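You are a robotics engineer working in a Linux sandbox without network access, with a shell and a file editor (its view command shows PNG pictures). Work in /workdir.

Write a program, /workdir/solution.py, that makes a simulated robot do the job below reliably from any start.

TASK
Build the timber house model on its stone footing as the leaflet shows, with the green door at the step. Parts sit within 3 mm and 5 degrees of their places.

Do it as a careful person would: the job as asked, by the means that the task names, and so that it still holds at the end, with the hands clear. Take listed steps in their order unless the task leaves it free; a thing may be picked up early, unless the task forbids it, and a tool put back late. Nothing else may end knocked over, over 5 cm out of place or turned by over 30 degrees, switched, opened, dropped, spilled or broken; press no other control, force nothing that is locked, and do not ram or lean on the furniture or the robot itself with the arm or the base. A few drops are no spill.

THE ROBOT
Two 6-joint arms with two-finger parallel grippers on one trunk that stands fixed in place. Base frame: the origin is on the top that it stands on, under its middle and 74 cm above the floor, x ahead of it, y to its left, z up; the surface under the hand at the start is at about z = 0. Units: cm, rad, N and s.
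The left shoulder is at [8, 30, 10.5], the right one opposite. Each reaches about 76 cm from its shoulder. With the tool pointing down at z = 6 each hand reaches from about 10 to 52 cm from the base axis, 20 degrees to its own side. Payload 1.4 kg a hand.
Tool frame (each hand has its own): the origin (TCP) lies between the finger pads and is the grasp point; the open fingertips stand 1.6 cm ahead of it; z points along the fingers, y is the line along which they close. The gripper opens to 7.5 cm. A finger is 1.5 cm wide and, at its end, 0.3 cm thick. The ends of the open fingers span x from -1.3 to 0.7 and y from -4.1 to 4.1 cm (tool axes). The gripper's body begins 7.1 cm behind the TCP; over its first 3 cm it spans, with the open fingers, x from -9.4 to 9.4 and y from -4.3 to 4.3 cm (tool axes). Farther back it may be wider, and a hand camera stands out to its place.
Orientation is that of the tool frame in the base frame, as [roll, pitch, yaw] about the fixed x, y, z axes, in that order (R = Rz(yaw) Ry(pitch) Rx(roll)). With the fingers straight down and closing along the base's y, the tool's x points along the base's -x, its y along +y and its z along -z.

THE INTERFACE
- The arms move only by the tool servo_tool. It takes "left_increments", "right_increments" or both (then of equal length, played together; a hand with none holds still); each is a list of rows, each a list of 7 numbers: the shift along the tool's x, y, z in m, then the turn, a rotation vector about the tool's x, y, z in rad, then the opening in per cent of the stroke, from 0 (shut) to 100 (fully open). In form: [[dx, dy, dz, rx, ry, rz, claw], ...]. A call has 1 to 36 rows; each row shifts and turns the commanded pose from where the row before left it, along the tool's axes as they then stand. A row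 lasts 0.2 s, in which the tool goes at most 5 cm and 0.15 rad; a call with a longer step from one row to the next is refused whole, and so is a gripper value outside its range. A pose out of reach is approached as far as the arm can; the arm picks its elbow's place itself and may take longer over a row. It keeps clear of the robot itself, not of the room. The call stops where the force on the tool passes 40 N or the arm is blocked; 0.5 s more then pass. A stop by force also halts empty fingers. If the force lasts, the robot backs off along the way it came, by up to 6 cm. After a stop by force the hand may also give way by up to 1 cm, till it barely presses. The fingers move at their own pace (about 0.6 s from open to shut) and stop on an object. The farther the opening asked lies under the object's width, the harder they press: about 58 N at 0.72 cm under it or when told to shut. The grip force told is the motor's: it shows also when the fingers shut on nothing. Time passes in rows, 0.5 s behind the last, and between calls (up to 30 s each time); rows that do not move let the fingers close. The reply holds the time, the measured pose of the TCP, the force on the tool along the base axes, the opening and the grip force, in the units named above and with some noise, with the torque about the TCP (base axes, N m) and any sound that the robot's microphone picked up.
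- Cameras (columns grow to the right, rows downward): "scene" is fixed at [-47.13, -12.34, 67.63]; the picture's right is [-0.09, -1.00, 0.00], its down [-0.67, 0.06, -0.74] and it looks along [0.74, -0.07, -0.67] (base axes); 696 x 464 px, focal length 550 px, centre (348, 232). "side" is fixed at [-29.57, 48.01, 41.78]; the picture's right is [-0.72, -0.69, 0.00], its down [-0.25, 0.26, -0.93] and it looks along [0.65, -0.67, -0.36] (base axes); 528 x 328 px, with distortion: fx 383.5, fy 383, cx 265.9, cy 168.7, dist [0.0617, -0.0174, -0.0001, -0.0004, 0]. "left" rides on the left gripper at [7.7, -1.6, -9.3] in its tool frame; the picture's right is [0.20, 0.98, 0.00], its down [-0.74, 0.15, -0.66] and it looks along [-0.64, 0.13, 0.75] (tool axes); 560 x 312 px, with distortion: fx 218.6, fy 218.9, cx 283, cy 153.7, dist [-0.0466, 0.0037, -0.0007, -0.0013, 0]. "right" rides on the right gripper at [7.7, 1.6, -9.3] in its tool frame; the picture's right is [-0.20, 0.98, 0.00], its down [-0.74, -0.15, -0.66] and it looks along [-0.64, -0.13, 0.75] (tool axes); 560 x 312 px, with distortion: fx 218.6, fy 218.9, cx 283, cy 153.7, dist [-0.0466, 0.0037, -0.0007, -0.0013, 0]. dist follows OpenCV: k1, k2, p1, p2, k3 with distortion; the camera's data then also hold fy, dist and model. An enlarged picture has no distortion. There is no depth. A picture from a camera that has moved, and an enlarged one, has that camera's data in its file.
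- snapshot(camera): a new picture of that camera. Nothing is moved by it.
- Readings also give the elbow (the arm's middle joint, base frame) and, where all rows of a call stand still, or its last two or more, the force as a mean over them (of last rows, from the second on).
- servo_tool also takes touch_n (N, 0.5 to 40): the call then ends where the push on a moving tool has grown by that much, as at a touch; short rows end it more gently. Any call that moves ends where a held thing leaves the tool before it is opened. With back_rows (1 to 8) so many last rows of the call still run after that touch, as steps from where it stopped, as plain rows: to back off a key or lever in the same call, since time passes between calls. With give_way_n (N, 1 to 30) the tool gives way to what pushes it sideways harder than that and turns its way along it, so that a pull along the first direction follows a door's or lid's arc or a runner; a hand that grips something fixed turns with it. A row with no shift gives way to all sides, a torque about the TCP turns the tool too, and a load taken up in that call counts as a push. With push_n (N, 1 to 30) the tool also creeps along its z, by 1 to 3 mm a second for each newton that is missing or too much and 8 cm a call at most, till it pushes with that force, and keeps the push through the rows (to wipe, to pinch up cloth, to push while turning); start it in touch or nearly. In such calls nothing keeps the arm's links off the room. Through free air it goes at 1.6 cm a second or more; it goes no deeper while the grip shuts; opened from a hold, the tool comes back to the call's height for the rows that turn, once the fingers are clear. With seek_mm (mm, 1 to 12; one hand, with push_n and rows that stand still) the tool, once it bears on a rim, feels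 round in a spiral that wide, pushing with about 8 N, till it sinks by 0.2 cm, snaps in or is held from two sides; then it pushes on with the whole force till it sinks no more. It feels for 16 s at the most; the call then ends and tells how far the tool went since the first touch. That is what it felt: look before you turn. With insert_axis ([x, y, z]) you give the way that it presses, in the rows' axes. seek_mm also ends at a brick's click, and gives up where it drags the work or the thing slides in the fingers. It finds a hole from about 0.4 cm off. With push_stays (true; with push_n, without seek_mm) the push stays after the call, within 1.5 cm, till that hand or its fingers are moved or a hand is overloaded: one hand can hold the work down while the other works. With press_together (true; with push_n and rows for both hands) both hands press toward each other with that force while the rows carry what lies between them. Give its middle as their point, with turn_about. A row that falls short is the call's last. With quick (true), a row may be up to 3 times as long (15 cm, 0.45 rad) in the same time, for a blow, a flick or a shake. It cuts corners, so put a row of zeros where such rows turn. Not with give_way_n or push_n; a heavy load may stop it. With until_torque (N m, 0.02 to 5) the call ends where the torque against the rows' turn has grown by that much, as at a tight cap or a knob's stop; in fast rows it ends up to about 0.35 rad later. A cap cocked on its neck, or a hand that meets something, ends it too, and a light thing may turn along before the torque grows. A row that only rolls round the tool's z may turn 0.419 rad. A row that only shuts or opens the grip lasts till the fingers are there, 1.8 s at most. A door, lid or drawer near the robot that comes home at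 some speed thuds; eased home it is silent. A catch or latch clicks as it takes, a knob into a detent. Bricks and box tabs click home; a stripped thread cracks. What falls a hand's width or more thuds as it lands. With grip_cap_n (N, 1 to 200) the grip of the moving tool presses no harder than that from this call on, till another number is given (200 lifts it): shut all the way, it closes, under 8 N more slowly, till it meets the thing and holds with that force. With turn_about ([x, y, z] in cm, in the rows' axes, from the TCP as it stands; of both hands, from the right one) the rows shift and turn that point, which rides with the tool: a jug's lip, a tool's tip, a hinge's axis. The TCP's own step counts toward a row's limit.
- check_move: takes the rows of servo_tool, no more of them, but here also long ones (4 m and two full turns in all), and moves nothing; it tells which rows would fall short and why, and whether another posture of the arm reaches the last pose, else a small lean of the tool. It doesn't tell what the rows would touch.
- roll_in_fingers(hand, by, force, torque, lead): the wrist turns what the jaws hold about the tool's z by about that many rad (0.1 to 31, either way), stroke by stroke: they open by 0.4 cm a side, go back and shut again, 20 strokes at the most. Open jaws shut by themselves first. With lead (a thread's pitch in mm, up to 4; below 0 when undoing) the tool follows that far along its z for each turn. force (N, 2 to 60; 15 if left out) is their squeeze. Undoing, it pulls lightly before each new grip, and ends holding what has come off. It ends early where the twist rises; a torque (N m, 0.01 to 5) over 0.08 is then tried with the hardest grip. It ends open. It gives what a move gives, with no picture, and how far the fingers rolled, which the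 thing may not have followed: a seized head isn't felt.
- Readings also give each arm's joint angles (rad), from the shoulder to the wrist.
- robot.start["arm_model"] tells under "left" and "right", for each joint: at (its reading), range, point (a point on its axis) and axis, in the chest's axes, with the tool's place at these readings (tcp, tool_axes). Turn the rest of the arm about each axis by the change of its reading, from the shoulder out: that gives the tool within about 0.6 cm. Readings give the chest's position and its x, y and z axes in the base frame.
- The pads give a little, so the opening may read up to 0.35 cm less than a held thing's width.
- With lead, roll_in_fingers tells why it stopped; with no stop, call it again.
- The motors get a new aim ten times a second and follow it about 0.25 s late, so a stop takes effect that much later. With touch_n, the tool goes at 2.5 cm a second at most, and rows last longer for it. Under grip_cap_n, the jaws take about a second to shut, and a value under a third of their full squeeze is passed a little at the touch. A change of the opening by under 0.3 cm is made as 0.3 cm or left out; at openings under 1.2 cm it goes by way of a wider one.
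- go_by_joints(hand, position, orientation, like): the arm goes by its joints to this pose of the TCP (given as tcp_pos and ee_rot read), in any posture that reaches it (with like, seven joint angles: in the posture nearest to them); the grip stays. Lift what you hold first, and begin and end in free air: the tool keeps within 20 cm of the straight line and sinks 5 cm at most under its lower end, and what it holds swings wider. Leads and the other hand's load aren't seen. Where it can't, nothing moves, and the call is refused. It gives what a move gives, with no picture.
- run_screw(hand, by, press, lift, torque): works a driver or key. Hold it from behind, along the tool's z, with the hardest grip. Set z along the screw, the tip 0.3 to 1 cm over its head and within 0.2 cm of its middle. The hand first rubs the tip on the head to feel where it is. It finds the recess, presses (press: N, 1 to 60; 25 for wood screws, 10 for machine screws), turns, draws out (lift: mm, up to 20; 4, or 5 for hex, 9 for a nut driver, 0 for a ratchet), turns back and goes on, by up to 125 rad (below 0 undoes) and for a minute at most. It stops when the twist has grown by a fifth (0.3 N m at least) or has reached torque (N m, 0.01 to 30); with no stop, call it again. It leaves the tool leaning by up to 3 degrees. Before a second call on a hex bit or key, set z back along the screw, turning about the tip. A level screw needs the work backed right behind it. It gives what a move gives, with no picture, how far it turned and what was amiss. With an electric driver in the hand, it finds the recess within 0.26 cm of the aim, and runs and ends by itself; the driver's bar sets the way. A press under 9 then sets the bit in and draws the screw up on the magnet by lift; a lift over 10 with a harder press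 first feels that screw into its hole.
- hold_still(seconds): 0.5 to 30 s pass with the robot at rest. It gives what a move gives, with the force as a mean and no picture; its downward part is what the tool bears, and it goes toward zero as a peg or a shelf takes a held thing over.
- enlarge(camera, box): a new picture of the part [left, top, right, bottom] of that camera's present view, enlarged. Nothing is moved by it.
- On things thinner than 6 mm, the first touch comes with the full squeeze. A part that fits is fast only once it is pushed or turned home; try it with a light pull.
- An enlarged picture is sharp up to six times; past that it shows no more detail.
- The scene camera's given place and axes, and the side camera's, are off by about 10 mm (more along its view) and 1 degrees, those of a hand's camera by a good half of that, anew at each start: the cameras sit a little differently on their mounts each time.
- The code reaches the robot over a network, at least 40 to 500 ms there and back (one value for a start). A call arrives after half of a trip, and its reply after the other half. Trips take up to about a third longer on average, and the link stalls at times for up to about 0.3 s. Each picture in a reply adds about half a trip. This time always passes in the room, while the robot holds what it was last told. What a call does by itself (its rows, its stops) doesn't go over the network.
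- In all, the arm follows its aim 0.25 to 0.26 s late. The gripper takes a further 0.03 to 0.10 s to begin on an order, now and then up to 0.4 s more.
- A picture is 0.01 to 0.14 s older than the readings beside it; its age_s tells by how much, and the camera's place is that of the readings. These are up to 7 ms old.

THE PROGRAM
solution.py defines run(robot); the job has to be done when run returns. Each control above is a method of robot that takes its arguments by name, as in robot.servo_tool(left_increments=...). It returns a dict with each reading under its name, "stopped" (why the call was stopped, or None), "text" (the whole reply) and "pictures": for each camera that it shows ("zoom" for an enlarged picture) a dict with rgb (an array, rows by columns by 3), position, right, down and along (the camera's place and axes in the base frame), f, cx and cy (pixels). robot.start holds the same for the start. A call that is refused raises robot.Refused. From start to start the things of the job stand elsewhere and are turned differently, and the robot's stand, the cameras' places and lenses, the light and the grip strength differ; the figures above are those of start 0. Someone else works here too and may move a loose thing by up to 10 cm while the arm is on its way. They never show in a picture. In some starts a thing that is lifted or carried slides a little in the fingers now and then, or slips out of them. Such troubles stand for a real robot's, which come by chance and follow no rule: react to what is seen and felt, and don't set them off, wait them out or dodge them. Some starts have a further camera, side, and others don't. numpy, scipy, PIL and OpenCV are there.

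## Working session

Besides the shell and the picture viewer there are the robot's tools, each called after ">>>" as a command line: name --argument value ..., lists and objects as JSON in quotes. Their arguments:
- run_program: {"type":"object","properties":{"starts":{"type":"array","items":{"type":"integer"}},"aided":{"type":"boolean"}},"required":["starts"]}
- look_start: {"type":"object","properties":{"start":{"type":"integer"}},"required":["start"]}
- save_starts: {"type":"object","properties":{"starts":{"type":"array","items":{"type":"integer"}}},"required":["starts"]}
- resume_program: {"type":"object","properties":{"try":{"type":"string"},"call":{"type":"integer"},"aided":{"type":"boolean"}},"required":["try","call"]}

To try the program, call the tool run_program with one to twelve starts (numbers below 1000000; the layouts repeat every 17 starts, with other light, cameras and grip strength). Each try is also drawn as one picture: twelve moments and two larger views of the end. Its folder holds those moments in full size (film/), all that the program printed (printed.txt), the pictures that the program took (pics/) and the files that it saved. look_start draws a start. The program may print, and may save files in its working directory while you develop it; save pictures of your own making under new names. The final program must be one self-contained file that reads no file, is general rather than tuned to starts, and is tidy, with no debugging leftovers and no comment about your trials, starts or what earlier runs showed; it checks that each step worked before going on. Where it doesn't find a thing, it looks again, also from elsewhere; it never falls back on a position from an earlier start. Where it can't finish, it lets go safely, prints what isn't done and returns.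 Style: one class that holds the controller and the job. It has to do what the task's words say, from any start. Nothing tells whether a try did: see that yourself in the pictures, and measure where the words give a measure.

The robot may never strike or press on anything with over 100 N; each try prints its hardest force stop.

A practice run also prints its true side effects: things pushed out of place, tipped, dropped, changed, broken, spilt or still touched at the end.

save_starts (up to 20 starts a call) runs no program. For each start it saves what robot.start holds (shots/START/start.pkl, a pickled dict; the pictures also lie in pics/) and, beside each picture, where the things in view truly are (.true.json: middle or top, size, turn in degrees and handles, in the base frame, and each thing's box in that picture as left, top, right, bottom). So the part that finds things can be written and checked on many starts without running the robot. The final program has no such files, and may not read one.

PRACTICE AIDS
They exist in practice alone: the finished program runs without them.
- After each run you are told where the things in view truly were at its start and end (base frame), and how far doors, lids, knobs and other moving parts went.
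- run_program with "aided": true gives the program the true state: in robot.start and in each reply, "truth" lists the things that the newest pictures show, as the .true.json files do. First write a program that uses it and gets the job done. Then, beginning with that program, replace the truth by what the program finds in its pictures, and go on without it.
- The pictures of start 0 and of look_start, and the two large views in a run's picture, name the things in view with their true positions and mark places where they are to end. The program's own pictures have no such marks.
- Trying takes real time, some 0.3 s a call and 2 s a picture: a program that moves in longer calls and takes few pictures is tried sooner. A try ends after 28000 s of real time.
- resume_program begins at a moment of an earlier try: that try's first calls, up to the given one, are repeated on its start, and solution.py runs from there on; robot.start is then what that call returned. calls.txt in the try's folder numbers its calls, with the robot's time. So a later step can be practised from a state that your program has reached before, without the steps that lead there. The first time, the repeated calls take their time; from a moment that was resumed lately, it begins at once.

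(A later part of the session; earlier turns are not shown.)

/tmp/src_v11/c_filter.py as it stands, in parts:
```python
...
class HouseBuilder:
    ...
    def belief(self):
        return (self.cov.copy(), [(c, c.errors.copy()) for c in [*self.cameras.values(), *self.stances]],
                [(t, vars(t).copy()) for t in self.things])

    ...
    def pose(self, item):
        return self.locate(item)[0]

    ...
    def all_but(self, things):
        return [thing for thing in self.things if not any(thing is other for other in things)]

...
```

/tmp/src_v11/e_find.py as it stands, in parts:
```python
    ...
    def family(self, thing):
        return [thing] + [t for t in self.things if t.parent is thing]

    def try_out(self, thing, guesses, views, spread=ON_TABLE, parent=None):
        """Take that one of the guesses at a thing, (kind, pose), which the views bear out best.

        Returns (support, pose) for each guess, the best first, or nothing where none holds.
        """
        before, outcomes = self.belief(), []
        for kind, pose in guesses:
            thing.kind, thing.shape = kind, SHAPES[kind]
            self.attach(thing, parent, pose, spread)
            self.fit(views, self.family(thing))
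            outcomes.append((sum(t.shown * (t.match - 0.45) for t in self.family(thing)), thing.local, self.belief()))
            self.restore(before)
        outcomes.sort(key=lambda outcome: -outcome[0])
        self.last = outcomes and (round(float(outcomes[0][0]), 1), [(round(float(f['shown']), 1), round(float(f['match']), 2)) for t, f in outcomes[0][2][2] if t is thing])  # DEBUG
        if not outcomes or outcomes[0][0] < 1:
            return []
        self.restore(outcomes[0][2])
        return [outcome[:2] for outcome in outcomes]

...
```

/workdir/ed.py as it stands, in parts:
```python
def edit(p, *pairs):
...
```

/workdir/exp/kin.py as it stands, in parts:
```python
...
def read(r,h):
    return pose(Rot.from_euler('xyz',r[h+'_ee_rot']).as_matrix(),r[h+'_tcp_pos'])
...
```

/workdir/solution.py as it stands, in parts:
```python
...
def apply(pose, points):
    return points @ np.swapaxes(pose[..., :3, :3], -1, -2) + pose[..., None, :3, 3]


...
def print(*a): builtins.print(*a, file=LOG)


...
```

```bash
cd /workdir && sed -n 1,221p src/e_find.py
```

```text
    # ------------------------------------------------------------ looking

    def enlarge(self, camera, area):
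        reply = self.robot.enlarge(camera=camera.name, box=[int(round(side)) for side in area])
        return self.make_view(camera, reply["pictures"]["zoom"])

    def overview(self, camera):
        return self.enlarge(camera, (0, 0, *camera.lens["rgb"].shape[1::-1]))

    def close_ups(self, points, cameras, border=1.0):
        """Enlarged views of the points, from those of the cameras that have some of them in sight."""
        views = []
        for camera in cameras:
            view = self.make_view(camera, camera.lens)
            seen = apply(inv(self.viewpoint(camera)[0]), points)
            seen = seen[in_sight(view, seen, 8)]
            if len(seen) < 3:
                continue
            size, bulge = np.array(view.rgb.shape[1::-1]), camera.lens.get("dist", [0])[0]
            pixels = project(view, seen) - view.centre
            pixels = view.centre + pixels * (1 + bulge * (pixels ** 2).sum(1, keepdims=True) / view.focal ** 2)
            share = ((np.ptp(pixels, axis=0) + 2 * border * view.focal / seen[:, 2].mean()) / size).max()
            half = size / 2 * np.clip(share, 1 / 5.5, 1)
            middle = np.clip((pixels.min(0) + pixels.max(0)) / 2, half, size - half)
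            views.append(self.enlarge(camera, (*(middle - half), *(middle + half))))
        return views

    def outline(self, thing):
        return apply(self.pose(thing), thing.shape.skin)

    def face(self, arm, points, others=(), without=(), elevation=50):
        """Move the arm to where its camera sees the points from near, and not as the other eyes do."""
        middle = points.mean(0)

        def worth(eyes):
            ways = unit(eyes - middle)
            value = np.exp(-((np.arcsin(ways[:, 2]) / DEG - elevation) / 35) ** 2)
            value *= np.minimum((14 + np.ptp(points, axis=0).max() / 2) / np.linalg.norm(eyes - middle, axis=1), 1)
            for eye in others:
                value *= 1.03 - (ways @ unit(eye - middle)).clip(0) ** 3
            return value[:, None]

        self.go_to_see(arm, points[::1 + len(points) // 40], worth, without)

    def eye(self, camera, stance=None):
        return self.viewpoint(camera, stance)[0][:3, 3]

    def go_to_see(self, arm, points, worth, without=()):
        """Move the arm, if it can, to where its camera sees the most of the points.

        worth(eyes) tells what a sight of each point from each of these places of the camera is worth.
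        """
        angles = self.postures(arm, 4000)
        eyes = self.shoulder(arm) @ forward(angles) @ arm.mount @ from_twist(arm.errors[-6:])
        view = self.make_view(arm, arm.lens, self.standing_balls(arm)[:-15])
        seen = in_sight(view, apply(inv(eyes), points), 25) * worth(eyes[:, :3, 3])
        effort = np.abs(angles - arm.stance.read) @ LEVERS / 600
        best = np.argsort(-seen.sum(1) * (1 - effort))[:400]
        best = best[self.room_to_move(arm, angles[best]) > MARGIN + 1][:40]
        balls = np.vstack([STAND_BALLS, self.standing_balls(self.other(arm))])
        scene = self.scene(without)
        for k in best:
            eye = shift(*-eyes[k, :3, 3])
            rays, centres = apply(eye, points), apply(eye, balls[:, :3])
            shares = np.clip(rays @ centres.T / (rays ** 2).sum(1, keepdims=True), 0, 0.97)
            seen[k] *= (np.linalg.norm(shares[..., None] * rays[:, None] - centres, axis=2) > balls[:, 3]).all(1)
            seen[k] *= cast([(shape, eye @ pose) for shape, pose in scene], rays).depth > 0.97
        for k in sorted(best, key=lambda k: -seen[k].sum() * (1 - effort[k]))[:4]:
            if seen[k].any() and self.try_travel(arm, angles[k]):
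                break

    def scan(self, arm, views, points, count):
        """Add views from above that show the points where the views so far show them least."""
        def worth(eyes):
            offsets = eyes[:, None] - points
            alike = np.einsum("npk,vpk->nvp", unit(offsets), ways).clip(0) ** 4
            sharp = np.minimum(40 / np.linalg.norm(offsets, axis=2), 1) ** 2
            return sharp * unit(offsets)[..., 2] / (1 + 2 * (alike * seen).sum(1)) ** 2

        for _ in range(count):
            places = np.array([self.viewpoint(view.camera, view.stance)[0] for view in views])
            ways = unit(places[:, None, :3, 3] - points)
            seen = np.array([in_sight(view, apply(inv(place), points)) * (1 if view.camera is arm else 0.4)
                             for view, place in zip(views, places)])
            self.go_to_see(arm, points, worth)
            views.append(self.keep(self.overview(arm)))
        self.travel(arm, PARKED)
        return views[-count:]

    # ------------------------------------------------------------ finding the parts

    def candidates(self, group, views, rests, count, near=(25, 0), reach=65, without=()):
        """The likeliest (score, pose) of a group of (shape, pose) by its paints, within a circle on the table."""
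        shape = group[0][0]
        cell = max(0.4, shape.radius / 18)
        xs, ys = (middle + np.arange(-reach, reach, cell) for middle in near)
        ground = np.stack(np.meshgrid(xs, ys), -1)
        eyes = [self.viewpoint(view.camera, view.stance)[0] for view in views]
        evidence, found = {}, []

        def layer(height, paint):
            if paint not in evidence:
                evidence[paint] = [paint_evidence(view, paint, self.scene(without, eye))
                                   for view, eye in zip(views, eyes)]
            cells, total = np.insert(ground, 2, height, axis=2).astype(np.float32), np.float32([0.05, 0.7])
            for view, eye, picture in zip(views, eyes, evidence[paint]):
                points = cv2.transform(cells, inv(eye)[:3])
                seen = cv2.remap(picture, project(view, points).astype(np.float32), None, cv2.INTER_LINEAR)
                total = total + seen * in_sight(view, points)[..., None]
            return total[..., 0] / total[..., 1]

        bare = cv2.medianBlur(np.uint8(layer(0, GREY) > 0.25), 5)
        on_table = distance_transform_edt(distance_transform_edt(1 - bare) * cell < 10) * cell > 11.5
        for rest in rests:
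            cuts = level_cuts([(member, rest @ pose) for member, pose in group], cell)
            layers = [(layer(height, paint), kernel) for height, paint, kernel in cuts]
            best, best_yaw = np.full(ground.shape[:2], -1.0), np.zeros(ground.shape[:2])
            for yaw in np.linspace(0, 2 * np.pi, 4 * int(3 + min(shape.radius, 9)), endpoint=False):
                spin = cv2.getRotationMatrix2D((len(layers[0][1]) // 2,) * 2, -yaw / DEG, 1)
                score = sum(cv2.filter2D(cut, -1, cv2.warpAffine(kernel, spin, kernel.shape)) for cut, kernel in layers)
                best_yaw[score > best] = yaw
                best = np.maximum(best, score)
            best *= np.maximum(on_table, 0.4 if len(views) > 1 else 1) * (np.linalg.norm(ground - near, axis=2) < reach)
            rows, columns = np.nonzero((best == maximum_filter(best, 9)) & (best > 0.06))
            found += [(best[r, c], shift(xs[c], ys[r]) @ turn(2, best_yaw[r, c]) @ rest) for r, c in zip(rows, columns)]
        return sorted(found, key=lambda candidate: -candidate[0])[:count]

    def tumbled(self, thing, views, near, reach):
        """The likeliest poses of a thing by its paints, however it lies or leans on others with one axis level.

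        They are bred from random ones, each given as x, y, z, yaw, tilt and the axis that is level.
        """
        points, normals, paints = surface_samples(thing.shape, 160, self.random)
        points, corners = points - thing.shape.middle, thing.shape.skin - thing.shape.middle
        eyes = [self.viewpoint(view.camera, view.stance)[0] for view in views]
        maps = [unexplained(view, self.scene([thing], eye), set(paints)) for view, eye in zip(views, eyes)]
        size, above = int(4 * (reach + 12)), shift(near[0], near[1], 900)
        cells = np.insert(np.indices((size, size)).reshape(2, -1).T / 2 - size / 4, 2, -900, axis=1)
        heights = 900 - cast(self.scene([thing], above), cells / 900).depth.reshape(size, size)
        heights = maximum_filter(heights.clip(0), 2)

        def poses_of(genes):
            x, y, z, yaw, tilt, axis = genes.T
            return shift(x, y, z) @ turn(2, yaw) @ turn(0, tilt) @ LEVEL_AXES[axis.astype(int)]

        def gaps(poses):
            places = apply(poses, corners)
            i, j = np.moveaxis((2 * (places[..., :2] - near) + size / 2 + 0.5).clip(0, size - 1).astype(int), -1, 0)
            return np.maximum((places[..., 2] - heights[i, j]).min(1), 0) + np.minimum(places[..., 2].min(1), 0)

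        def settled(genes, share):
            some = self.random.random(len(genes)) < share
            genes[some, 4] = np.round(genes[some, 4] / (np.pi / 2)) * np.pi / 2
            genes[:, :2] = genes[:, :2].clip(near - reach, near + reach)
            gap = gaps(poses_of(genes))
            genes[:, 2] -= gap - gap.clip(0, 0.3)
            return genes

        def scores(genes, count, penalty):
            poses, total = poses_of(genes), 0
            for view, eye, (depth, shares) in zip(views, eyes, maps):
                seen = (inv(eye) @ poses).astype(np.float32)
                places = apply(seen, points[:count].astype(np.float32))
                facing = -(unit(seen[:, None, :3, 3]) @ seen[:, :3, :3])[:, 0] @ normals[:count].T
                pixels = project(view, places) / 2 + 0.5
                column, row = np.moveaxis(pixels.clip(0, np.array(depth.shape[::-1]) - 1).astype(int), -1, 0)
                shows = (np.abs(pixels[..., 0] - column) + np.abs(pixels[..., 1] - row) < 2) & (places[..., 2] > 2)
                shows &= places[..., 2] < depth[row, column] + 0.3
                total += (np.nan_to_num(shares[paints[:count], row, column] - penalty) * shows * facing.clip(0)).sum(1)
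            return total * (1 + 0.05 * (np.abs(np.sin(2 * genes[:, 4])) < 1e-6))

        genes = self.random.random((20000, 6)) * [2 * reach, 2 * reach, 1, 2 * np.pi, 2 * np.pi, 3]
        genes[:, :2] += near - reach
        genes[:, 2] = 25 * genes[:, 2] ** 2
        genes = settled(genes, 0.4)
        genes = genes[np.argsort(-scores(genes, 40, 0.05))[:240]]
        for progress in np.linspace(0, 1, 20):
            brood = genes.repeat(25, 0)
            brood += self.random.normal(size=brood.shape) * [1.5, 1.5, 1.5, 0.5, 0.5, 0] * 0.08 ** progress
            brood = settled(brood, 0.2)
            brood[::25] = genes
            worth = scores(brood, int(40 + 120 * progress), 0.1 + 0.3 * progress).reshape(-1, 25)
            genes = brood[25 * np.arange(len(genes)) + worth.argmax(1)]
            genes = genes[np.argsort(-worth.max(1))[:max(int(0.87 * len(genes)), 30)]]
        distinct = []
        for pose in poses_of(genes) @ shift(*-thing.shape.middle):
            skin = apply(pose, thing.shape.skin)
            if all(cdist(skin, apply(other, thing.shape.points)).min(1).mean() > 0.3 for other in distinct):
                distinct.append(pose)
        return distinct[:6]

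    def anchor(self, thing, view, seen):
        """Take in that a view shows the thing roughly at this pose (camera frame)."""
        corners = box(*np.column_stack([thing.shape.low, thing.shape.high]).ravel())[1::2] * [0.7, 0.7, 1]
        expected = apply(inv(self.viewpoint(view.camera, view.stance)[0]) @ self.pose(thing), corners)
        miss = (project(view, apply(seen, corners)) - project(view, expected)).ravel()
        slopes = self.pixel_slopes(view, expected.repeat(2, 0), np.tile(np.eye(2), (4, 1)),
                                   np.full(8, [t is thing for t in self.things].index(True)))
        spread = slopes @ self.cov @ slopes.T + np.diag((0.9 * view.focal / expected[:, 2].repeat(2)) ** 2)
        if miss @ np.linalg.solve(spread, miss) > 35:
            return False
        gain = self.cov @ slopes.T @ inv(spread)
        self.correct(gain @ miss)
        self.cov -= gain @ spread @ gain.T
        return True

    def checked_fit(self, views, things=None, least=0.5):
        """A fit that is undone unless enough of the expected edges are then seen."""
        before = self.belief()
        self.fit(views, things)
        things = things or self.things
        shown = sum(t.shown for t in things)
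        if shown > 2 and sum(t.shown * t.match for t in things) > least * shown:
            return True
        self.restore(before)
        return False

    def family(self, thing):
        return [thing] + [t for t in self.things if t.parent is thing]
```

```bash
cd /workdir && sed -n 281,522p src/e_find.py
```

```text
    def seek_anyhow(self, thing, views, near, reach):
        """Look for a thing on the table, and for a part that has been handled also leaning or lying on others."""
        before, support = self.belief(), self.seek(thing, views, near, reach)
        if not self.surveyed or thing.kind not in PARTS or (support > SURE and thing.match > 0.85):
            return support
        on_table, poses = self.belief(), [thing.local] * bool(support)
        self.restore(before)
        poses += self.tumbled(thing, views, near, reach)
        guesses = [(thing.kind, pose) for rough in poses for pose in flipped(thing.kind, rough)]
        askew = self.try_hard(thing, guesses, views, ASKEW)
        if askew:
            leaning, flat = self.belief(), laid_flat(thing.shape, thing.local)
            propped = distance(self.scene([thing]), self.outline(thing)).min() < 1
            self.restore(before)
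            level = self.try_hard(thing, [(thing.kind, flat)], views, ON_TABLE)
            if level > support:
                support, on_table = level, self.belief()
            if askew > ((1.15 if propped else 1.6) * support + 2) * bool(support):
                self.restore(leaning)
                return askew
        self.restore(on_table)
        return support

    def read_grooves(self, post, views):
        """Gather which faces of a post are dark along their middle. Turns it to suit, and tells if it had to."""
        grid = np.array([[(1, y, z) for y in (-0.8, -0.6, -0.2, 0, 0.2, 0.6, 0.8)] for z in np.arange(1, 7.5, 0.7)])
        signs = post.grooves.copy()
        for view, quarter in itertools.product(views, range(4)):
            eye = self.viewpoint(view.camera, view.stance)[0]
            face = inv(eye) @ self.pose(post) @ turn(2, quarter * np.pi / 2)
            facing, points = unit(inv(face)[:2, 3] - [1, 0])[0], apply(face, grid)
            points = points[in_sight(view, points).all(1)]
            if facing < 0.45 or len(points) < 3 or facing * view.focal < 7 * points[0, 0, 2]:
                continue
            hidden = cast(self.scene([post], eye), points.reshape(-1, 3)).depth.reshape(-1, 7) < 1
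            pixels = project(view, points[~hidden.any(1)]).astype(np.float32)
            if len(pixels) > 2:
                light = np.log(cv2.remap(cv2.blur(view.rgb, (2, 2)), pixels, None, cv2.INTER_LINEAR).sum(2) + 25.0)
                darker = np.minimum(light[:, :2].max(1), light[:, 5:].max(1)) - light[:, 2:5].min(1)
                vote = facing * np.clip((np.median(darker) - 0.25) / 0.15, -1, 1)
                signs[quarter % 2] += vote if quarter < 2 else -vote
                self.note_groove(post, view, quarter, facing, np.median(darker), len(pixels))  # DEBUG
        quarters = [[0, 3], [1, 2]][int(signs[0] < -0.3)][int(signs[1] < -0.3)]
        post.local = post.local @ turn(2, quarters * np.pi / 2)
        post.grooves = np.clip(signs @ turn(2, quarters * np.pi / 2)[:2, :2], -3, 3)
        return quarters > 0

    def study(self, thing):
        """Look at a thing closely from several sides, till it is plain where it is and which way round."""
        views, needed, thing.sure = [], 2, False
        for _ in range(6):
            pose = self.pose(thing)
            arm = min(self.arms, key=lambda arm: np.linalg.norm((arm.shoulder - pose)[:2, 3]) + 99 * bool(arm.held)
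                      + 6 * sum(view.camera is arm for view in views))
            self.make_way(arm, self.angles(arm))
            self.face(arm, self.outline(thing), [self.eye(view.camera, view.stance) for view in views], [thing], 55)
            self.checked_fit([self.overview(arm)], [other for other in self.things if other.sure])
            views += [self.keep(view) for view in self.close_ups(self.outline(thing), [arm], 3.5)]
            if len(views) < needed:
                continue
            poses = [thing.local] if thing.parent else flipped(thing.kind, thing.local)
            if thing.kind == "post" and pose[2, 2] > 0.9 and not thing.parent:
                poses = thing.local @ turn(2, np.arange(12) * np.pi / 6)
            outcomes = self.try_out(thing, [(thing.kind, guess) for guess in poses], views, thing.spread, thing.parent)
            print('   study', thing.kind, len(views), outcomes and round(outcomes[0][0], 1), round(thing.match, 2))  # DEBUG
            thing.sure = bool(outcomes) and thing.match > 0.55 and outcomes[0][0] > 3.5
            if thing.sure and thing.kind == "post":
                thing.grooves = np.zeros(2)
                if self.read_grooves(thing, views):
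                    self.try_out(thing, [("post", thing.local)], views, thing.spread, thing.parent)
                print('      grooves', thing.grooves)  # DEBUG
                if thing.grooves.min() < 0.6 and len(views) < 4:
                    continue
            if not thing.sure and self.seek_anyhow(thing, views, pose[:2, 3], 11):
                needed = min(len(views) + 2, 6)
            elif thing.sure or len(views) > 2:
                break
        self.discard(views)
        return thing.sure

    def find_again(self, thing, reaches):
        """Search ever wider round the place where a thing was last known to be."""
        last = apply(self.pose(thing), thing.shape.middle[None])[0]
        views = [self.overview(camera) for camera in self.fixed]
        for reach in reaches:
            self.attach(thing, None, NOWHERE, ON_TABLE)
            ground = np.array([(x, y, 1) for x in np.linspace(-1, 1, 9) for y in np.linspace(-1, 1, 9)])
            ground = ground * [reach, reach, 1] + [*last[:2], 0]
            for arm in self.arms:
                if not arm.held:
                    self.make_way(arm, self.angles(arm))
                    for view in self.scan(arm, views, ground, 2 + reach // 25):
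                        self.checked_fit([view])
            if self.seek_anyhow(thing, self.trusted(views), last[:2], reach + 3) and self.study(thing):
                break
        self.discard(views)
        return thing.sure

    def review(self):
        """Make sure of the things that have not shown as expected; with a part in hand, only of the house."""
        for thing in self.family(self.things[0]) if self.held() else self.things:
            if thing.sure:
                continue
            print('REVIEW', thing.kind, self.pose(thing)[:3, 3].round(1))  # DEBUG
            former, fallen = (thing.parent, thing.local, thing.spread), thing.spread is FALLING
            tops = [self.outline(member)[:, 2].max() for member in self.family(thing) if thing.kind not in PARTS]
            self.headroom = max([LOOSE_HEIGHT, *tops])
            try:
                for arm in self.arms:
                    self.withdraw(arm)
                reaches = (12, 16, 28, 60) if fallen or self.troubles > 2 else (12, 16)
                if fallen or not self.study(thing):
                    self.find_again(thing, reaches)
            finally:
                self.headroom = -np.inf
                if not thing.sure:
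                    self.attach(thing, *former)
            print('   ->', thing.sure, self.pose(thing)[:3, 3].round(1), self.pose(thing)[2, :3].round(2))  # DEBUG
            if fallen and not thing.sure:
                raise RuntimeError(f"the {thing.kind} is not found")
            if thing.spread is ASKEW:
                self.settle(thing)
            thing.sure = True
            self.mark_bounds()
            if fallen:  # it may have knocked others
                self.see([self.overview(arm) for arm in self.arms])

    def settle(self, thing):
        """A part that has come to rest on the footing or the rack goes with that. It is the first to be taken."""
        thing.stray = True
        for base in self.things[:1] + self.of_kind("rack"):
            local = inv(self.pose(base)) @ self.pose(thing)
            if (np.abs(local[:2] @ [*thing.shape.middle, 1]) < base.shape.high[:2]).all():
                self.attach(thing, base, local, SET_DOWN)

    def footing_sightings(self, views):
        """(score, view, pose in the camera's frame) for each view that shows the footing, the best first."""
        group = [(SHAPES["footing"], np.eye(4))]
        return sorted(((score, view, inv(self.viewpoint(view.camera, view.stance)[0]) @ pose) for view in views
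                       for score, pose in self.candidates(group, [view], [np.eye(4)], 1, without=self.things)
                       if score > 0.22),
                      key=lambda sighting: -sighting[0])

    def register(self, views):
        """Bring the cameras into line with each other by the footing."""
        sightings = self.footing_sightings(views)
        if sightings and not self.things:
            _, view, seen = sightings[0]
            self.add_thing("footing", self.viewpoint(view.camera, view.stance)[0] @ seen, ON_TABLE * [8, 8, 1, 1, 1, 2])
        agreeing = [view for _, view, seen in sightings if self.anchor(self.things[0], view, seen)]
        fits = [self.checked_fit([view], self.things[:1]) for view in agreeing]
        print([round(float(s[0]),2) for s in sightings], [v.camera.name for v in agreeing], fits)  # DEBUG
        return sum(fits)

    def trusted(self, views):
        """The views whose camera's place is well known."""
        known = self.locate(next(thing for thing in self.things if thing.sure))[1]
        places = [self.viewpoint(view.camera, view.stance) for view in views]
        return [view for view, (eye, slopes) in zip(views, places)
                if self.vagueness(slopes - known, (eye @ [0, -10, 35, 1])[:3]).max() < 0.6]

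    def of_kind(self, kind):
        return [thing for thing in self.things if thing.kind == kind]

    def missing(self):
        return [kind for kind, number in STOCK.items() for _ in range(number - len(self.of_kind(kind)))]

    def find_new(self, kind, views):
        rivals = {"plate", "ridge beam"} & set(self.missing()) - {kind} if kind in ("plate", "ridge beam") else ()
        thing = self.add_thing(kind)
        support = self.seek(thing, views, self.pose(self.things[0])[:2, 3], self.spread, rivals)
        if support >= (1 if kind in PARTS else SURE):
            thing.sure = kind != "post" and support >= SURE
            return thing
        self.remove(thing)
        return None

    def find_walls(self, views):
        if not self.of_kind("rack"):
            rack = self.find_new("full rack", views)
            if not rack:
                return
            rack.kind, rack.shape = "rack", SHAPES["rack"]
        rack = self.of_kind("rack")[0]
        for slot in SLOTS:
            kinds = sorted({kind for kind in self.missing() if kind.endswith("wall")})
            if kinds and not any(abs(wall.local[1, 3] - slot) < 1 for wall in self.family(rack)[1:]):
                wall = self.add_thing(kinds[0])
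                if not self.try_out(wall, [(kind, shift(0, slot, 0.6)) for kind in kinds], views, IN_SLOT, rack):
                    self.remove(wall)

    def find_missing(self, views):
        for kind in STOCK:
            if kind.endswith("wall"):
                if kind in self.missing():
                    self.find_walls(self.trusted(views))
            else:
                while kind in self.missing() and self.find_new(kind, self.trusted(views)):
                    pass

    def survey(self):
        """Look over the table from above until every part is found."""
        self.things, self.headroom = [], 26.5
        self.restore(self.unlearned)
        self.mark_bounds()
        views = [self.overview(camera) for camera in self.fixed]
        ground = np.array([(x, y, 2.0) for x in range(-12, 70, 7) for y in range(-56, 57, 7)])
        middle = ground[np.linalg.norm(ground - [33, 0, 2], axis=1) < 25]
        for _ in range(4):
            for arm in self.arms:
                self.scan(arm, views, middle, 2)
            if len(self.footing_sightings(views)) > 1 and self.register(views):
                break
        else:
            raise RuntimeError("the footing is not found")
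        corners = apply(self.pose(self.things[0]), block(11, 9, 2.1, 2.1)[::2])
        for arm in self.arms:
            self.register(self.scan(arm, views, corners, 2))
        ground = ground[np.linalg.norm(ground - corners.mean(0), axis=1) < 48]
        for self.spread, self.expect_upright in ((49, True), (49, True), (53, False), (58, False)):
            above = shift(-6, 0, -45)
            ground = ground[cast(self.scene(seen_from=inv(above)), apply(above, ground)).depth > 0.9]
            for arm in self.arms:
                for view in self.scan(arm, views, ground, 4):
                    self.checked_fit([view])
            self.find_missing(views)
            self.mark_bounds()
            if self.of_kind("leaflet"):
                self.headroom = LOOSE_HEIGHT
                for thing in [thing for thing in self.things if not thing.sure]:
                    if not self.study(thing):
                        self.remove(thing)
            if not self.missing():
                break
        else:
            raise RuntimeError("not found: " + ", ".join(self.missing()))
        for view in views:
            if view.stance is None:
                self.checked_fit([view])
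        self.discard(views)
        self.mark_bounds()
        self.headroom, self.expect_upright, self.surveyed = -np.inf, False, True
```

```bash
cd /workdir && grep -n "shape.middle" src/*.py | head -40; grep -n "def pose" -A8 src/c_filter.py; grep -n "\.force" src/*.py exp/dbg.py exp/fin.py; cat exp/fin.py
```

```text
src/a_math.py:364:    shape.middle, shape.radius = (shape.low + shape.high) / 2, np.linalg.norm(shape.high - shape.low) / 2
src/a_math.py:406:    pose = frame(turned[:3, :3].T) @ shift(*-shape.middle)
src/a_math.py:415:    return shift(*(pose @ [*shape.middle, 1])[:2]) @ resting(shape, tipped @ pose)
src/a_math.py:449:        middle = pose[:3, :3] @ shape.middle + pose[:3, 3]
src/a_math.py:476:        middle = pose[:3, :3] @ shape.middle + pose[:3, 3]
src/a_math.py:479:        rough = np.linalg.norm(np.maximum(np.abs(local - shape.middle) - shape.high + shape.middle, 0), axis=1)
src/e_find.py:135:        points, corners = points - thing.shape.middle, thing.shape.skin - thing.shape.middle
src/e_find.py:187:        for pose in poses_of(genes) @ shift(*-thing.shape.middle):
src/e_find.py:243:        kind, middle = thing.kind, [*thing.shape.middle, 1]
src/e_find.py:363:        last = apply(self.pose(thing), thing.shape.middle[None])[0]
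src/e_find.py:413:            if (np.abs(local[:2] @ [*thing.shape.middle, 1]) < base.shape.high[:2]).all():
src/g_job.py:207:                off = shift(*-thing.shape.middle) @ inv(self.pose(self.things[0]) @ place @ PARTS[kind].turns)
src/g_job.py:208:                off = off @ self.pose(thing) @ shift(*thing.shape.middle)
164:    def pose(self, item):
165-        return self.locate(item)[0]
166-
167-    def viewpoint(self, camera, stance=None):
168-        pose, slopes = self.locate(camera if hasattr(camera, "shoulder") else None, stance)
169-        pose = pose @ camera.mount @ from_twist(camera.errors[-6:])
170-        slopes[:, camera.at][:, -6:] = adjoint(pose)
171-        if hasattr(stance, "errors"):
172-            pose = pose @ from_twist(stance.errors)
src/c_filter.py:127:            arm.force = np.array(reply[arm.name + "_force"])
src/g_job.py:141:            print('   misfit', np.round([misfit.aside, misfit.above, misfit.turned / DEG], 2), round(thing.shown, 1), round(thing.match, 2), arm.force)  # DEBUG


def run(robot):
    HouseBuilder(robot).work()
```

```bash
cd /workdir && cat src/g_job.py
```

```text
    # ------------------------------------------------------------ handling

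    def see(self, views, may_slide=True):
        """Fit what is known to the views. Things that do not show as they should are left out, and noted."""
        if not views:
            return
        held = self.held()
        for thing in held:
            self.doubt(thing, 0.3 * IN_HAND)
        before = self.belief()
        self.fit(views)
        astray = [thing for thing in self.all_but(held) if thing.match < 0.32 - 2.5 / max(thing.shown, 1)]
        loose = [thing for thing in held if may_slide and thing.shown > 5 and thing.match < 0.7]
        if astray or loose:
            print('   doubt', [(t.kind, round(float(t.shown)), round(float(t.match), 2)) for t in astray + loose])  # DEBUG
            supports = [thing.shown * (thing.match - 0.45) for thing in loose]
            self.restore(before)
            self.fit(views, self.all_but(astray + loose))
            for thing, support in zip(loose, supports):
                self.follow(thing, views, support)
        for post in self.of_kind("post"):
            if post.shown > 8 and post.match > 0.6 and self.read_grooves(post, views):
                print('   TURNED', post.grooves)  # DEBUG
                astray.append(post)
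        latest = max(thing.step or 0 for thing in self.things)
        for thing in astray:
            built_in = thing.step is not None and thing.step < latest - 4
            thing.sure = built_in or hasattr(thing.parent, "shoulder")

    def follow(self, thing, views, support):
        """Fit a held part to the views, as having slid in the fingers where that has clearly more support."""
        arm, before = thing.parent, self.belief()
        down = -unit(self.pose(arm)[2, :3] * [1, 0, 1])
        guesses = [(thing.kind, shift(*TIP) @ turn(1, angle * DEG) @ shift(*(way * down - TIP)) @ thing.local)
                   for way in (-0.8, 0, 0.8, 1.6, 2.4) for angle in (-26, -13, 0, 13, 26)]
        outcomes = self.try_out(thing, guesses, views, SLID, arm)
        print('   follow', round(support, 1), outcomes and (round(outcomes[0][0], 1), to_twist(thing.local @ inv(guesses[7][1])).round(2)))  # DEBUG
        if not outcomes or outcomes[0][0] < support + 3 + 0.05 * thing.shown:
            self.restore(before)
            self.fit(views, [thing])

    def pick(self, plan):
        arm, thing, pose = plan.arm, plan.thing, self.pose(plan.thing)
        approach, grasp, way = APPROACHES[0], plan.grasp, -(pose @ plan.grasp)[:3, 2]
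        if not self.held():
            approach = max(self.approaches(thing), key=lambda one: self.ease(arm, thing, pose, one)[plan.index])
            grasp = inv(pose) @ skewed(pose @ grasp, approach.skew)
            way = way_out(pose @ grasp, approach.slant)
            print('   approach', approach.slant, to_twist(approach.skew)[3:] / DEG, PARTS[thing.kind].firm[plan.index])  # DEBUG
        rise = self.rise(thing, pose, pose @ grasp, way)

        def target(height):
            return along(way, height) @ self.pose(thing) @ grasp

        def check(views):
            self.see(views)
            print('   hover', round(thing.shown, 1), round(thing.match, 2))  # DEBUG
            if not thing.sure or (thing.shown > 4 and thing.match < 0.3 - 0.1 * self.troubles):
                thing.sure = False
                raise RuntimeError(f"the {thing.kind} is not where it was")

        if not self.held():
            delivery = self.pose(plan.parent) @ plan.goal @ plan.grasp
            self.make_way(arm, self.solve(arm, np.array([target(rise), delivery])))
            for member in [thing] + [other for other in self.things if other is thing.parent]:
                self.doubt(member, 0.3 * member.spread)
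        self.set_gap(arm, plan.width + approach.leeway)
        self.travel(arm, *self.solve(arm, target([rise, 0])))
        arm.way = way
        check([self.overview(camera) for camera in (arm, *self.fixed)])
        for _ in range(2):
            check(self.close_ups(self.outline(thing), [arm]))
            self.steer(arm, target(rise - 1.2), TIP + [[0, 0, 0], [3, 0, 0]], 0.15)
        thing.sure = False
        self.slide(arm, target(0))
        self.set_gap(arm, 0, grip_cap_n=GRIP_FORCE)
        print('   picked', round((self.pose(arm) - target(0))[:3, 3] @ way, 2), arm.stance.gap, way)  # DEBUG
        if abs(arm.stance.gap + 0.05 - plan.width) > 0.25:
            self.set_gap(arm, max(plan.width, arm.stance.gap) + LEEWAY)
            raise RuntimeError(f"the {thing.kind} is not gripped")
        self.take_hold(plan)
        giver = self.other(arm)
        if giver.held:
            giver.way = -self.pose(giver)[:3, 2]
            self.let_go(giver)
        else:
            self.withdraw(arm, rise)
        self.see(self.close_ups(self.outline(thing), [arm, *self.fixed], 2.5))
        self.withdraw(arm)

    def take_hold(self, plan):
        """The pads have squared and centred the part."""
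        arm, thing = plan.arm, plan.thing
        local = shift(*-TIP) @ inv(self.pose(arm)) @ self.pose(thing)
        normal = local[:3, :3] @ PARTS[thing.kind].normals[plan.index]
        skew = np.cross(normal * np.sign(normal[1]), [0, 1, 0])
        local = from_twist(np.r_[0, 0, 0, skew]) @ local
        local[1, 3] -= (local @ plan.grasp @ [*TIP, 1])[1]
        self.attach(thing, arm, shift(*TIP) @ local, IN_HAND + np.r_[0, 0, 0, 0.5 * np.abs(skew)])
        arm.held, arm.grasp, thing.sure, thing.step, thing.stray = thing, plan.index, True, None, False

    def let_go(self, arm):
        thing, arm.held = arm.held, None
        self.set_gap(arm, arm.stance.gap + LEEWAY)
        self.withdraw(arm, self.rise(thing, self.pose(thing), self.pose(arm), arm.way))

    def hand_over(self, plan):
        arm, thing = plan.arm, plan.thing
        angles = self.solve(arm, plan.goal @ inv(thing.local))
        self.make_way(arm, angles)
        self.travel(arm, angles)
        self.pick(plan.taker)

    def misfit(self, plan):
        """How far the corners of the part's foot are aside from their places and above them, and how it is turned."""
        foot, pose, goal = self.foot(plan.thing), self.pose(plan.thing), self.pose(plan.parent) @ plan.goal
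        offsets = apply(pose, foot) - apply(goal, foot)
        return Record(aside=np.linalg.norm(offsets[:, :2], axis=1).max(), above=offsets[:, 2].mean(),
                      turned=angle_of(inv(goal) @ pose))

    def foot(self, thing):
        return block(*0.8 * thing.shape.high[:2], 0, 0)[::2]

    def place(self, plan):
        arm, thing, part = plan.arm, plan.thing, PARTS[plan.thing.kind]
        passes, enters = (part.passes, part.enters) if plan.parent else (1, 0)

        def target(height):
            return shift(z=height) @ self.pose(plan.parent) @ plan.goal @ inv(thing.local)

        def points(height):
            skin = apply(self.pose(plan.parent) @ plan.goal, thing.shape.skin)
            skin = skin[skin[:, 2] < skin[:, 2].min() + 5]
            return np.vstack([skin + [0, 0, height], skin * [1, 1, 0] + [0, 0, skin[:, 2].min() + enters - 1]])

        def check():
            above = self.misfit(plan).above
            self.see(self.close_ups(points(above), self.cameras.values(), 1.5), above > enters - 0.5)
            misfit, slide = self.misfit(plan), shift(*-TIP) @ thing.local @ plan.grasp @ shift(*TIP)
            print('   misfit', np.round([misfit.aside, misfit.above, misfit.turned / DEG], 2), round(thing.shown, 1), round(thing.match, 2), arm.force)  # DEBUG
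            if misfit.above > enters - 0.5:
                for member in self.family(self.things[0]) if self.troubles < 2 else self.things[:1]:
                    if not member.sure:
                        raise RuntimeError(f"the {member.kind} is not where it was")
                if thing.match < 0.25:
                    raise RuntimeError(f"the {thing.kind} is not seen in the hand")
                if np.linalg.norm(slide[:3, 3]) > 0.7 or angle_of(slide) > 6 * DEG:
                    raise RuntimeError(f"the {thing.kind} has slid in the fingers")
            return misfit

        def line_up(height):
            for attempt in range(5):
                self.steer(arm, target(height), apply(thing.local, self.foot(thing)), 0.08 if plan.parent else 0.2)
                misfit = check()
                if misfit.aside < (0.11 + 0.02 * attempt if plan.parent else 0.6) + misfit.turned:
                    return
            raise RuntimeError(f"the {thing.kind} does not line up")

        def sink(height):
            self.slide(arm, target(height))
            misfit = check()
            stuck = misfit.above > height + 0.45 or misfit.turned > 5 * DEG
            if stuck and (misfit.above > enters - 0.5 or self.troubles < 2):
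                raise RuntimeError(f"the {thing.kind} does not go in")
            return misfit

        self.make_way(arm, self.solve(arm, target(np.array([0, passes + HOVER]))))
        self.travel(arm, *self.solve(arm, target(np.array([passes + HOVER, 0]))))
        arm.sinks = np.arange(0, passes + HOVER + 2, 2.5)
        self.face(self.other(arm), points(enters + 0.4), [self.eye(arm)], [thing], 35)
        arm.sinks = [0]
        for member in self.family(self.things[0]):
            self.doubt(member, 0.1 * member.spread)
        self.see([self.overview(camera) for camera in self.arms])
        check()
        if passes > enters + 1:
            line_up(passes + 0.5)
        if passes <= enters + 1 or sink(enters + 0.4).aside > 0.1:
            line_up(enters + 0.4)
        for height in (enters - 0.9, enters - 2.2):
            if height > 0.05:
                sink(max(height, 0.25))
        sink(-0.1)
        self.release(plan)

    def release(self, plan):
        arm, thing = plan.arm, plan.thing
        pose = self.pose(thing)
        thing.spots = []
        if plan.parent:
            self.attach(thing, plan.parent, shift(z=max(self.misfit(plan).above, 0) / 2) @ plan.goal, SET_DOWN)
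        else:
            self.attach(thing, None, shift(*(pose - plan.goal)[:2, 3]) @ plan.goal, ON_TABLE)
        self.let_go(arm)
        self.see(self.close_ups(self.outline(thing), self.cameras.values()))
        thing.sure = thing.sure and thing.match > 0.45
        print('   released', to_twist(inv(plan.goal) @ thing.local).round(2), round(thing.shown, 1), round(thing.match, 2))  # DEBUG

    # ------------------------------------------------------------ the job

    def undone(self):
        """The steps whose part does not sit in its place. A part that was seen to sit there gets more leeway."""
        steps = []
        for step, (kind, place) in enumerate(STEPS):
            for thing in self.of_kind(kind):
                off = shift(*-thing.shape.middle) @ inv(self.pose(self.things[0]) @ place @ PARTS[kind].turns)
                off = off @ self.pose(thing) @ shift(*thing.shape.middle)
                error = np.maximum(np.linalg.norm(off[:, :3, 3], axis=1) / 0.25, angle_of(off) / (4.2 * DEG)).min()
                if thing.parent is self.things[0] and error < (2 if thing.step == step else 1):
                    thing.step = step
                    break
                if thing.step == step:
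                    thing.step = None
            else:
                steps.append((kind, place))
        return steps

    def advance(self):
        """Make the next move. Returns whether one was left to make."""
        self.review()
        steps = self.undone()
        if not steps:
            return False
        things = [thing for thing in self.of_kind(steps[0][0]) if thing.step is None]
        things = self.held() or [thing for thing in things if thing.stray and self.troubles < 3] or things
        plan = self.choose(things, *[place for kind, place in steps if kind == things[0].kind])
        print('PLAN', len(steps), plan.thing.kind, 'place' if plan.arm.held else 'pick', plan.arm.name, round(plan.worth, 1), self.pose(plan.thing)[:3, 3].round(1), 'direct' if plan.parent else plan.goal[:3, 3].round(0), 'HANDOVER' if plan.taker else '')  # DEBUG
        target = self.pose(plan.parent) @ plan.goal if plan.arm.held else self.pose(plan.thing)
        self.attempts.append((plan.arm, target @ plan.grasp))
        if not plan.arm.held:
            self.pick(plan)
        elif plan.taker:
            self.hand_over(plan)
        else:
            self.place(plan)
        self.attempts.pop()
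        if len(self.undone()) < len(steps):
            self.attempts = []
        return True

    def recover(self):
        """After a trouble: note what has slipped out of the fingers, and get the hands clear."""
        self.take_readings(self.robot.hold_still(seconds=1))
        self.headroom = -np.inf
        for stance in self.stances:
            self.remove(stance)
        for arm in self.arms:
            arm.sinks = [0]
            if arm.held:
                thing = arm.held
                thing.sure = arm.stance.gap > EMPTY
                if not thing.sure:
                    self.attach(thing, None, self.pose(thing), FALLING)
                    arm.held = None
        for arm in self.arms:
            self.withdraw(arm)
        if self.troubles % 4 == 0:
            for arm in self.arms:
                self.try_travel(arm, PARKED)

    def build(self):
        for arm in self.arms:
            self.unfold(arm)
        for _ in range(100):
            try:
                if self.troubles:
                    self.recover()
                if not self.surveyed:
                    self.survey()
                elif not self.advance():
                    break
                self.troubles = 0
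            except self.mishaps as trouble:
                print('TROUBLE', trouble)  # DEBUG
                self.troubles += 1
                if self.troubles > 9:
                    raise

    def set_down(self):
        """Put what a hand still holds on a free spot; failing that, lower it till it touches."""
        for thing in self.held():
            arm = thing.parent
            with contextlib.suppress(*self.mishaps):
                pick = self.picks(thing)
                plans = [self.make_plan(thing, pick + self.eases(thing, spot), None, spot)
                         for spot in self.free_spots(thing, pick, 100)]
                self.place(max(plans, key=lambda plan: plan.worth))
            if arm.held:
                arm.way = UP
                with contextlib.suppress(*self.mishaps):
                    self.slide(arm, shift(z=-self.outline(thing)[:, 2].min()) @ self.pose(arm))
                self.attach(thing, None, self.pose(thing), ON_TABLE)
                self.let_go(arm)

    def work(self):
        try:
            self.build()
        except self.mishaps as trouble:
            print("Stopped:", trouble)
            for remedy in (self.recover, self.set_down):
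                with contextlib.suppress(*self.mishaps):
                    remedy()
        for arm in self.arms:
            with contextlib.suppress(*self.mishaps):
                self.make_way(arm, self.angles(arm))
        left = [kind for kind, _ in self.undone()]
        print("Not in place: " + ", ".join(left) if left else "The house is built.")
```

```bash
cd /workdir && sed -n 118,135p src/c_filter.py && cat > /tmp/e1.py <<'EOF'
from ed import edit
edit('src/e_find.py',
("""            outcomes.append((sum(t.shown * (t.match - 0.45) for t in self.family(thing)), thing.local, self.belief()))
""",
"""            support = sum(member.shown * (member.match - 0.45) for member in self.family(thing))
            taken = any(np.linalg.norm(self.middle(other) - self.middle(thing)) < 0.5 for other in self.all_but([thing]))
            outcomes.append((0 if taken else support, thing.local, self.belief()))
"""),
("""        last = apply(self.pose(thing), thing.shape.middle[None])[0]
""","""        last = self.middle(thing)
"""))
edit('src/c_filter.py',
("""    def viewpoint(self, camera, stance=None):
""","""    def middle(self, thing):
        return apply(self.pose(thing), thing.shape.middle[None])[0]

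    def viewpoint(self, camera, stance=None):
"""),
("""            arm.force = np.array(reply[arm.name + "_force"])
""","""            arm.force = np.array(reply[arm.name + "_force"])  # DEBUG
"""))
EOF
./py /tmp/e1.py; grep -n "def all_but" -A3 src/*.py; grep -n "self\.middle\b" src/*.py; grep -n "force" src/c_filter.py; ./mkfinal; wc solution.py
```

```text
            pose = shift(*reply[arm.name + "_tcp_pos"])
            pose[:3, :3] = Rotation.from_euler("xyz", reply[arm.name + "_ee_rot"]).as_matrix()
            read = inverse(inv(arm.shoulder) @ pose)
            if fresh is True or fresh is arm:
                arm.aim, arm.command = read, forward(read)
            if arm.stance:
                self.forget(arm, np.abs(read - arm.stance.read).max() / 0.15)
            arm.stance = Record(read=read, torque=gravity_torques(read), gap=reply[arm.name + "_finger_gap"],
                                lag=np.clip(read - arm.aim, -1.3 * FRICTION, 1.3 * FRICTION))
            arm.force = np.array(reply[arm.name + "_force"])

    def forget(self, arm, amount):
        """The small errors that follow no rule change as the arm moves."""
        rest, kept = np.arange(18, 24), np.exp(-amount)
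        arm.errors[rest] *= kept
        rest += arm.at.start
        self.cov[rest, :] *= kept
        self.cov[:, rest] *= kept
src/c_filter.py:187:    def all_but(self, things):
src/c_filter.py-188-        return [thing for thing in self.things if not any(thing is other for other in things)]
src/c_filter.py-189-
src/c_filter.py-190-    def scene(self, without=(), seen_from=np.eye(4)):
src/e_find.py:233:            taken = any(np.linalg.norm(self.middle(other) - self.middle(thing)) < 0.5 for other in self.all_but([thing]))
src/e_find.py:365:        last = self.middle(thing)
127:            arm.force = np.array(reply[arm.name + "_force"])  # DEBUG
solution.py: 1549 121
  2331  14796 124887 solution.py
```

```bash
cd /workdir && cat > /tmp/e2.py <<'EOF'
from ed import edit
edit('src/e_find.py',
("""            taken = any(np.linalg.norm(self.middle(other) - self.middle(thing)) < 0.5 for other in self.all_but([thing]))
            outcomes.append((0 if taken else support, thing.local, self.belief()))
""",
"""            if any(np.linalg.norm(self.middle(other) - self.middle(thing)) < 0.5 for other in self.all_but([thing])):
                support = 0  # what shows there is another thing, known already
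            outcomes.append((support, thing.local, self.belief()))
"""))
EOF
./py /tmp/e2.py; ./mkfinal; python3 -m pyflakes solution.py; grep -n "print(" solution.py; grep -n "open(\|pickle\|import " solution.py; grep -n -i "start\b\|trial\|debug\|TODO" solution.py; cp -r src /tmp/src_v12; sed -n 1,120p solution.py
```

```text
2320:            print("Stopped:", trouble)
2328:        print("Not in place: " + ", ".join(left) if left else "The house is built.")
8:import contextlib
9:import itertools
10:from types import SimpleNamespace as Record
12:import cv2
13:import numpy as np
14:from scipy.linalg import block_diag
15:from scipy.ndimage import distance_transform_edt, gaussian_filter1d, maximum_filter, maximum_filter1d
16:from scipy.optimize import linear_sum_assignment
17:from scipy.sparse.csgraph import dijkstra
18:from scipy.spatial import ConvexHull
19:from scipy.spatial.distance import cdist
20:from scipy.spatial.transform import Rotation
193:def joint_line(start, end):
194:    return np.linspace(start, end, 3 + int(np.abs(end - start) @ LEVERS / 2.5))
265:def prism(axis, start, end, outline):
266:    return np.array([np.insert(np.array(p, float), axis, t) for p in outline for t in (start, end)])
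787:        for name in sorted(set(robot.start["pictures"]) & {"scene", "side"}):
788:            picture = robot.start["pictures"][name]
793:        self.take_readings(robot.start, fresh=True)
807:                      at=self.add_states(spread), lens=self.robot.start["pictures"][name], claw=100, held=None,
830:            if later.at.start > item.at.start:
831:                later.at = slice(later.at.start - 6, later.at.stop - 6)
888:        rest += arm.at.start
1085:        for start in range(0, len(aims), 36):
1086:            rows, command = self.rows(arm, aims[start:start + 36])
"""Build the timber house model with two arms and their cameras.

The parts are known solids. A Kalman filter fits their edges to the pictures and so
estimates both where they are and how far the arms' readings are off. Each part is
looked at, picked with a grasp that also suits its place, lined up by eye, lowered
and checked. Units: cm, rad, N.
"""
import contextlib
import itertools
from types import SimpleNamespace as Record

import cv2
import numpy as np
from scipy.linalg import block_diag
from scipy.ndimage import distance_transform_edt, gaussian_filter1d, maximum_filter, maximum_filter1d
from scipy.optimize import linear_sum_assignment
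from scipy.sparse.csgraph import dijkstra
from scipy.spatial import ConvexHull
from scipy.spatial.distance import cdist
from scipy.spatial.transform import Rotation

DEG = np.pi / 180
UP = np.array([0.0, 0.0, 1.0])


# ---------------------------------------------------------------- rigid motions

def turn(axis, angle):
    angle = np.asarray(angle, float)
    pose = np.zeros(angle.shape + (4, 4)) + np.eye(4)
    i, j = (axis + 1) % 3, (axis + 2) % 3
    pose[..., i, i] = pose[..., j, j] = np.cos(angle)
    pose[..., j, i], pose[..., i, j] = np.sin(angle), -np.sin(angle)
    return pose


def shift(x=0.0, y=0.0, z=0.0):
    offset = np.stack(np.broadcast_arrays(x, y, z), -1)
    pose = np.zeros(offset.shape[:-1] + (4, 4)) + np.eye(4)
    pose[..., :3, 3] = offset
    return pose


def frame(axes, origin=(0, 0, 0)):
    """The pose whose x, y and z axes lie nearest to the three given ones."""
    left, _, right = np.linalg.svd(np.transpose(axes))
    pose = shift(*origin)
    pose[:3, :3] = left @ right
    return pose


def inv(pose):
    return np.linalg.inv(pose)


def apply(pose, points):
    return points @ np.swapaxes(pose[..., :3, :3], -1, -2) + pose[..., None, :3, 3]


def from_twist(twist):
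    pose = shift(*twist[:3])
    pose[:3, :3] = Rotation.from_rotvec(twist[3:]).as_matrix()
    return pose


def to_twist(pose):
    return np.r_[pose[:3, 3], Rotation.from_matrix(pose[:3, :3]).as_rotvec()]


def angle_of(pose):
    return np.arccos(np.clip((np.trace(pose, axis1=-2, axis2=-1) - 2) / 2, -1, 1))


def nudged(pose, twist):
    """The pose moved by a twist that is given along the base's axes, about the pose's origin."""
    return shift(*pose[:3, 3]) @ from_twist(twist) @ shift(*-pose[:3, 3]) @ pose


def adjoint(pose):
    """Takes a small twist in the pose's own axes to the base frame."""
    rotation = pose[:3, :3]
    lever = np.cross(pose[:3, 3], rotation.T).T
    return np.block([[rotation, lever], [np.zeros((3, 3)), rotation]])


def along(ways, lengths):
    """Shifts by these lengths along these ways."""
    return shift(*np.moveaxis(np.asarray(lengths)[..., None] * ways, -1, 0))


def unit(vectors):
    return vectors / np.maximum(np.linalg.norm(vectors, axis=-1, keepdims=True), 1e-9)


# ---------------------------------------------------------------- the robot

JOINT_AXES = (2, 1, 1, 1, 0, 2)
JOINT_OFFSETS = shift(np.array([0, 2, 0, -6, 0, 0]), 0, np.array([0, 0, 26.4, 24.5, 7.4, 0]))
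TCP = shift(4.4, 0, 16.62)
LOWER = np.array([-2.583, -1.536, 0.035, -1.536, -1.536, -2.059])
UPPER = np.array([2.583, 2.059, 3.054, 1.536, 1.536, 2.059])
FRICTION = np.array([0.006, 0.010, 0.012, 0.005, 0.010, 0.010])  # how far a joint trails its aim
LEAD = np.array([0.0035, 0.010, 0.0055, 0.005, 0.005, 0.0045])  # by how much its aim must lead a moving joint
LEAD_BIAS = np.array([0, -0.003, 0.0045, -0.004, 0, 0])
SIDEWAYS = np.array([True, False, False, False, True, True])    # the joints that rest in a vertical move
LINK_MASSES = np.array([0, 1.47, 0.98, 0.47, 0.4, 0.7])
LINK_CENTRES = np.array([[0, 0, 0], [0, 0, 13], [-5, 0, 12], [0, 0, 5], [0, 0, 2], [0.5, 0, 6]])
LEVERS = np.array([40, 40, 35, 22, 18, 10])                     # how far the hand moves for a joint's turn
PARKED = np.array([0, -0.35, 1.3, 1.45, 0, 0])
MARGIN = 2.0                                                    # kept around the arm on its way
OVERHANG = 16                                                   # how far the hands go beyond the things
STROKE = 7.5
EMPTY = 0.25                                                    # fingers this close hold nothing
ROW_UNITS = np.array([100, 100, 100, 1, 1, 1])

# What the filter learns of an arm, six numbers each: (expected value, spread).
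ARM_ERRORS = (
    ([0, 0.005, 0, 0, 0, 0], [0.015, 0.025, 0.025, 0.045, 0.045, 0.045]),        # joint zeros
    ([0, 0.0012, 0.0004, 0.006, 0.013, 0], [1e-4, 1e-3, 1e-3, 6e-3, 0.01, 1e-4]),  # sag per N m
    ([0.45, 0.07, 0.05, 0.1, 0.08, 0.14], [0.15, 0.06, 0.06, 0.1, 0.08, 0.1]),  # play per lag
python3.13: No module named pyflakes
```

```bash
cd /workdir && grep -n "self\.last\|\.support\b\|note_groove\|\.force\b" solution.py; cat > /tmp/chk.py <<'EOF'
import ast,re,builtins
src=open('/workdir/solution.py').read()
t=ast.parse(src)
cls=[n for n in t.body if isinstance(n,ast.ClassDef)]
print([c.name for c in cls])
meth={n.name for c in cls for n in c.body if isinstance(n,ast.FunctionDef)}
stored=set();loaded=set()
for n in ast.walk(t):
    if isinstance(n,ast.Attribute) and isinstance(n.value,ast.Name) and n.value.id=='self':
        (stored if isinstance(n.ctx,ast.Store) else loaded).add(n.attr)
print('undefined self attrs',loaded-stored-meth); print('unused methods',meth-loaded); print('unused attrs',stored-loaded)
top={n.name for n in t.body if isinstance(n,ast.FunctionDef)}|{x.id for n in t.body if isinstance(n,(ast.Assign,ast.For)) for x in ast.walk(n) if isinstance(x,ast.Name) and isinstance(x.ctx,ast.Store)}
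names={n.id for n in ast.walk(t) if isinstance(n,ast.Name) and isinstance(n.ctx,ast.Load)}
print('unused top',top-names)
allstore={n.id for n in ast.walk(t) if isinstance(n,ast.Name) and isinstance(n.ctx,ast.Store)}|{a.arg for n in ast.walk(t) if isinstance(n,ast.arguments) for a in n.args+n.kwonlyargs+([n.vararg] if n.vararg else [])+([n.kwarg] if n.kwarg else [])}|{n.name for n in ast.walk(t) if isinstance(n,(ast.FunctionDef,ast.ClassDef))}|{(a.asname or a.name) for n in ast.walk(t) if isinstance(n,(ast.Import,ast.ImportFrom)) for a in n.names}|{n.name for n in ast.walk(t) if isinstance(n,ast.ExceptHandler)}
print('undefined names',names-allstore-set(dir(builtins)))
imports={(a.asname or a.name) for n in ast.walk(t) if isinstance(n,(ast.Import,ast.ImportFrom)) for a in n.names}
print('unused imports',imports-names)
# unused locals
for f in ast.walk(t):
    if isinstance(f,ast.FunctionDef):
        st={n.id for n in ast.walk(f) if isinstance(n,ast.Name) and isinstance(n.ctx,ast.Store)}
        ld={n.id for n in ast.walk(f) if isinstance(n,ast.Name) and isinstance(n.ctx,ast.Load)}
        args={a.arg for a in f.args.args}
        u=(st|args)-ld-{'_','self'}
        if u: print('unused local',f.name,u)
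# record attrs stored but never loaded
sa={n.attr for n in ast.walk(t) if isinstance(n,ast.Attribute) and isinstance(n.ctx,ast.Store)}|{k.arg for n in ast.walk(t) if isinstance(n,ast.Call) and getattr(n.func,'id','')=='Record' for k in n.keywords}
la={n.attr for n in ast.walk(t) if isinstance(n,ast.Attribute) and isinstance(n.ctx,ast.Load)}
print('attrs never read',sa-la)
EOF
./py /tmp/chk.py
```

```text
['HouseBuilder']
undefined self attrs set()
unused methods {'work', '__init__'}
unused attrs set()
unused top {'run'}
undefined names set()
unused imports set()
unused local fit {'attempt'}
attrs never read {None}
```

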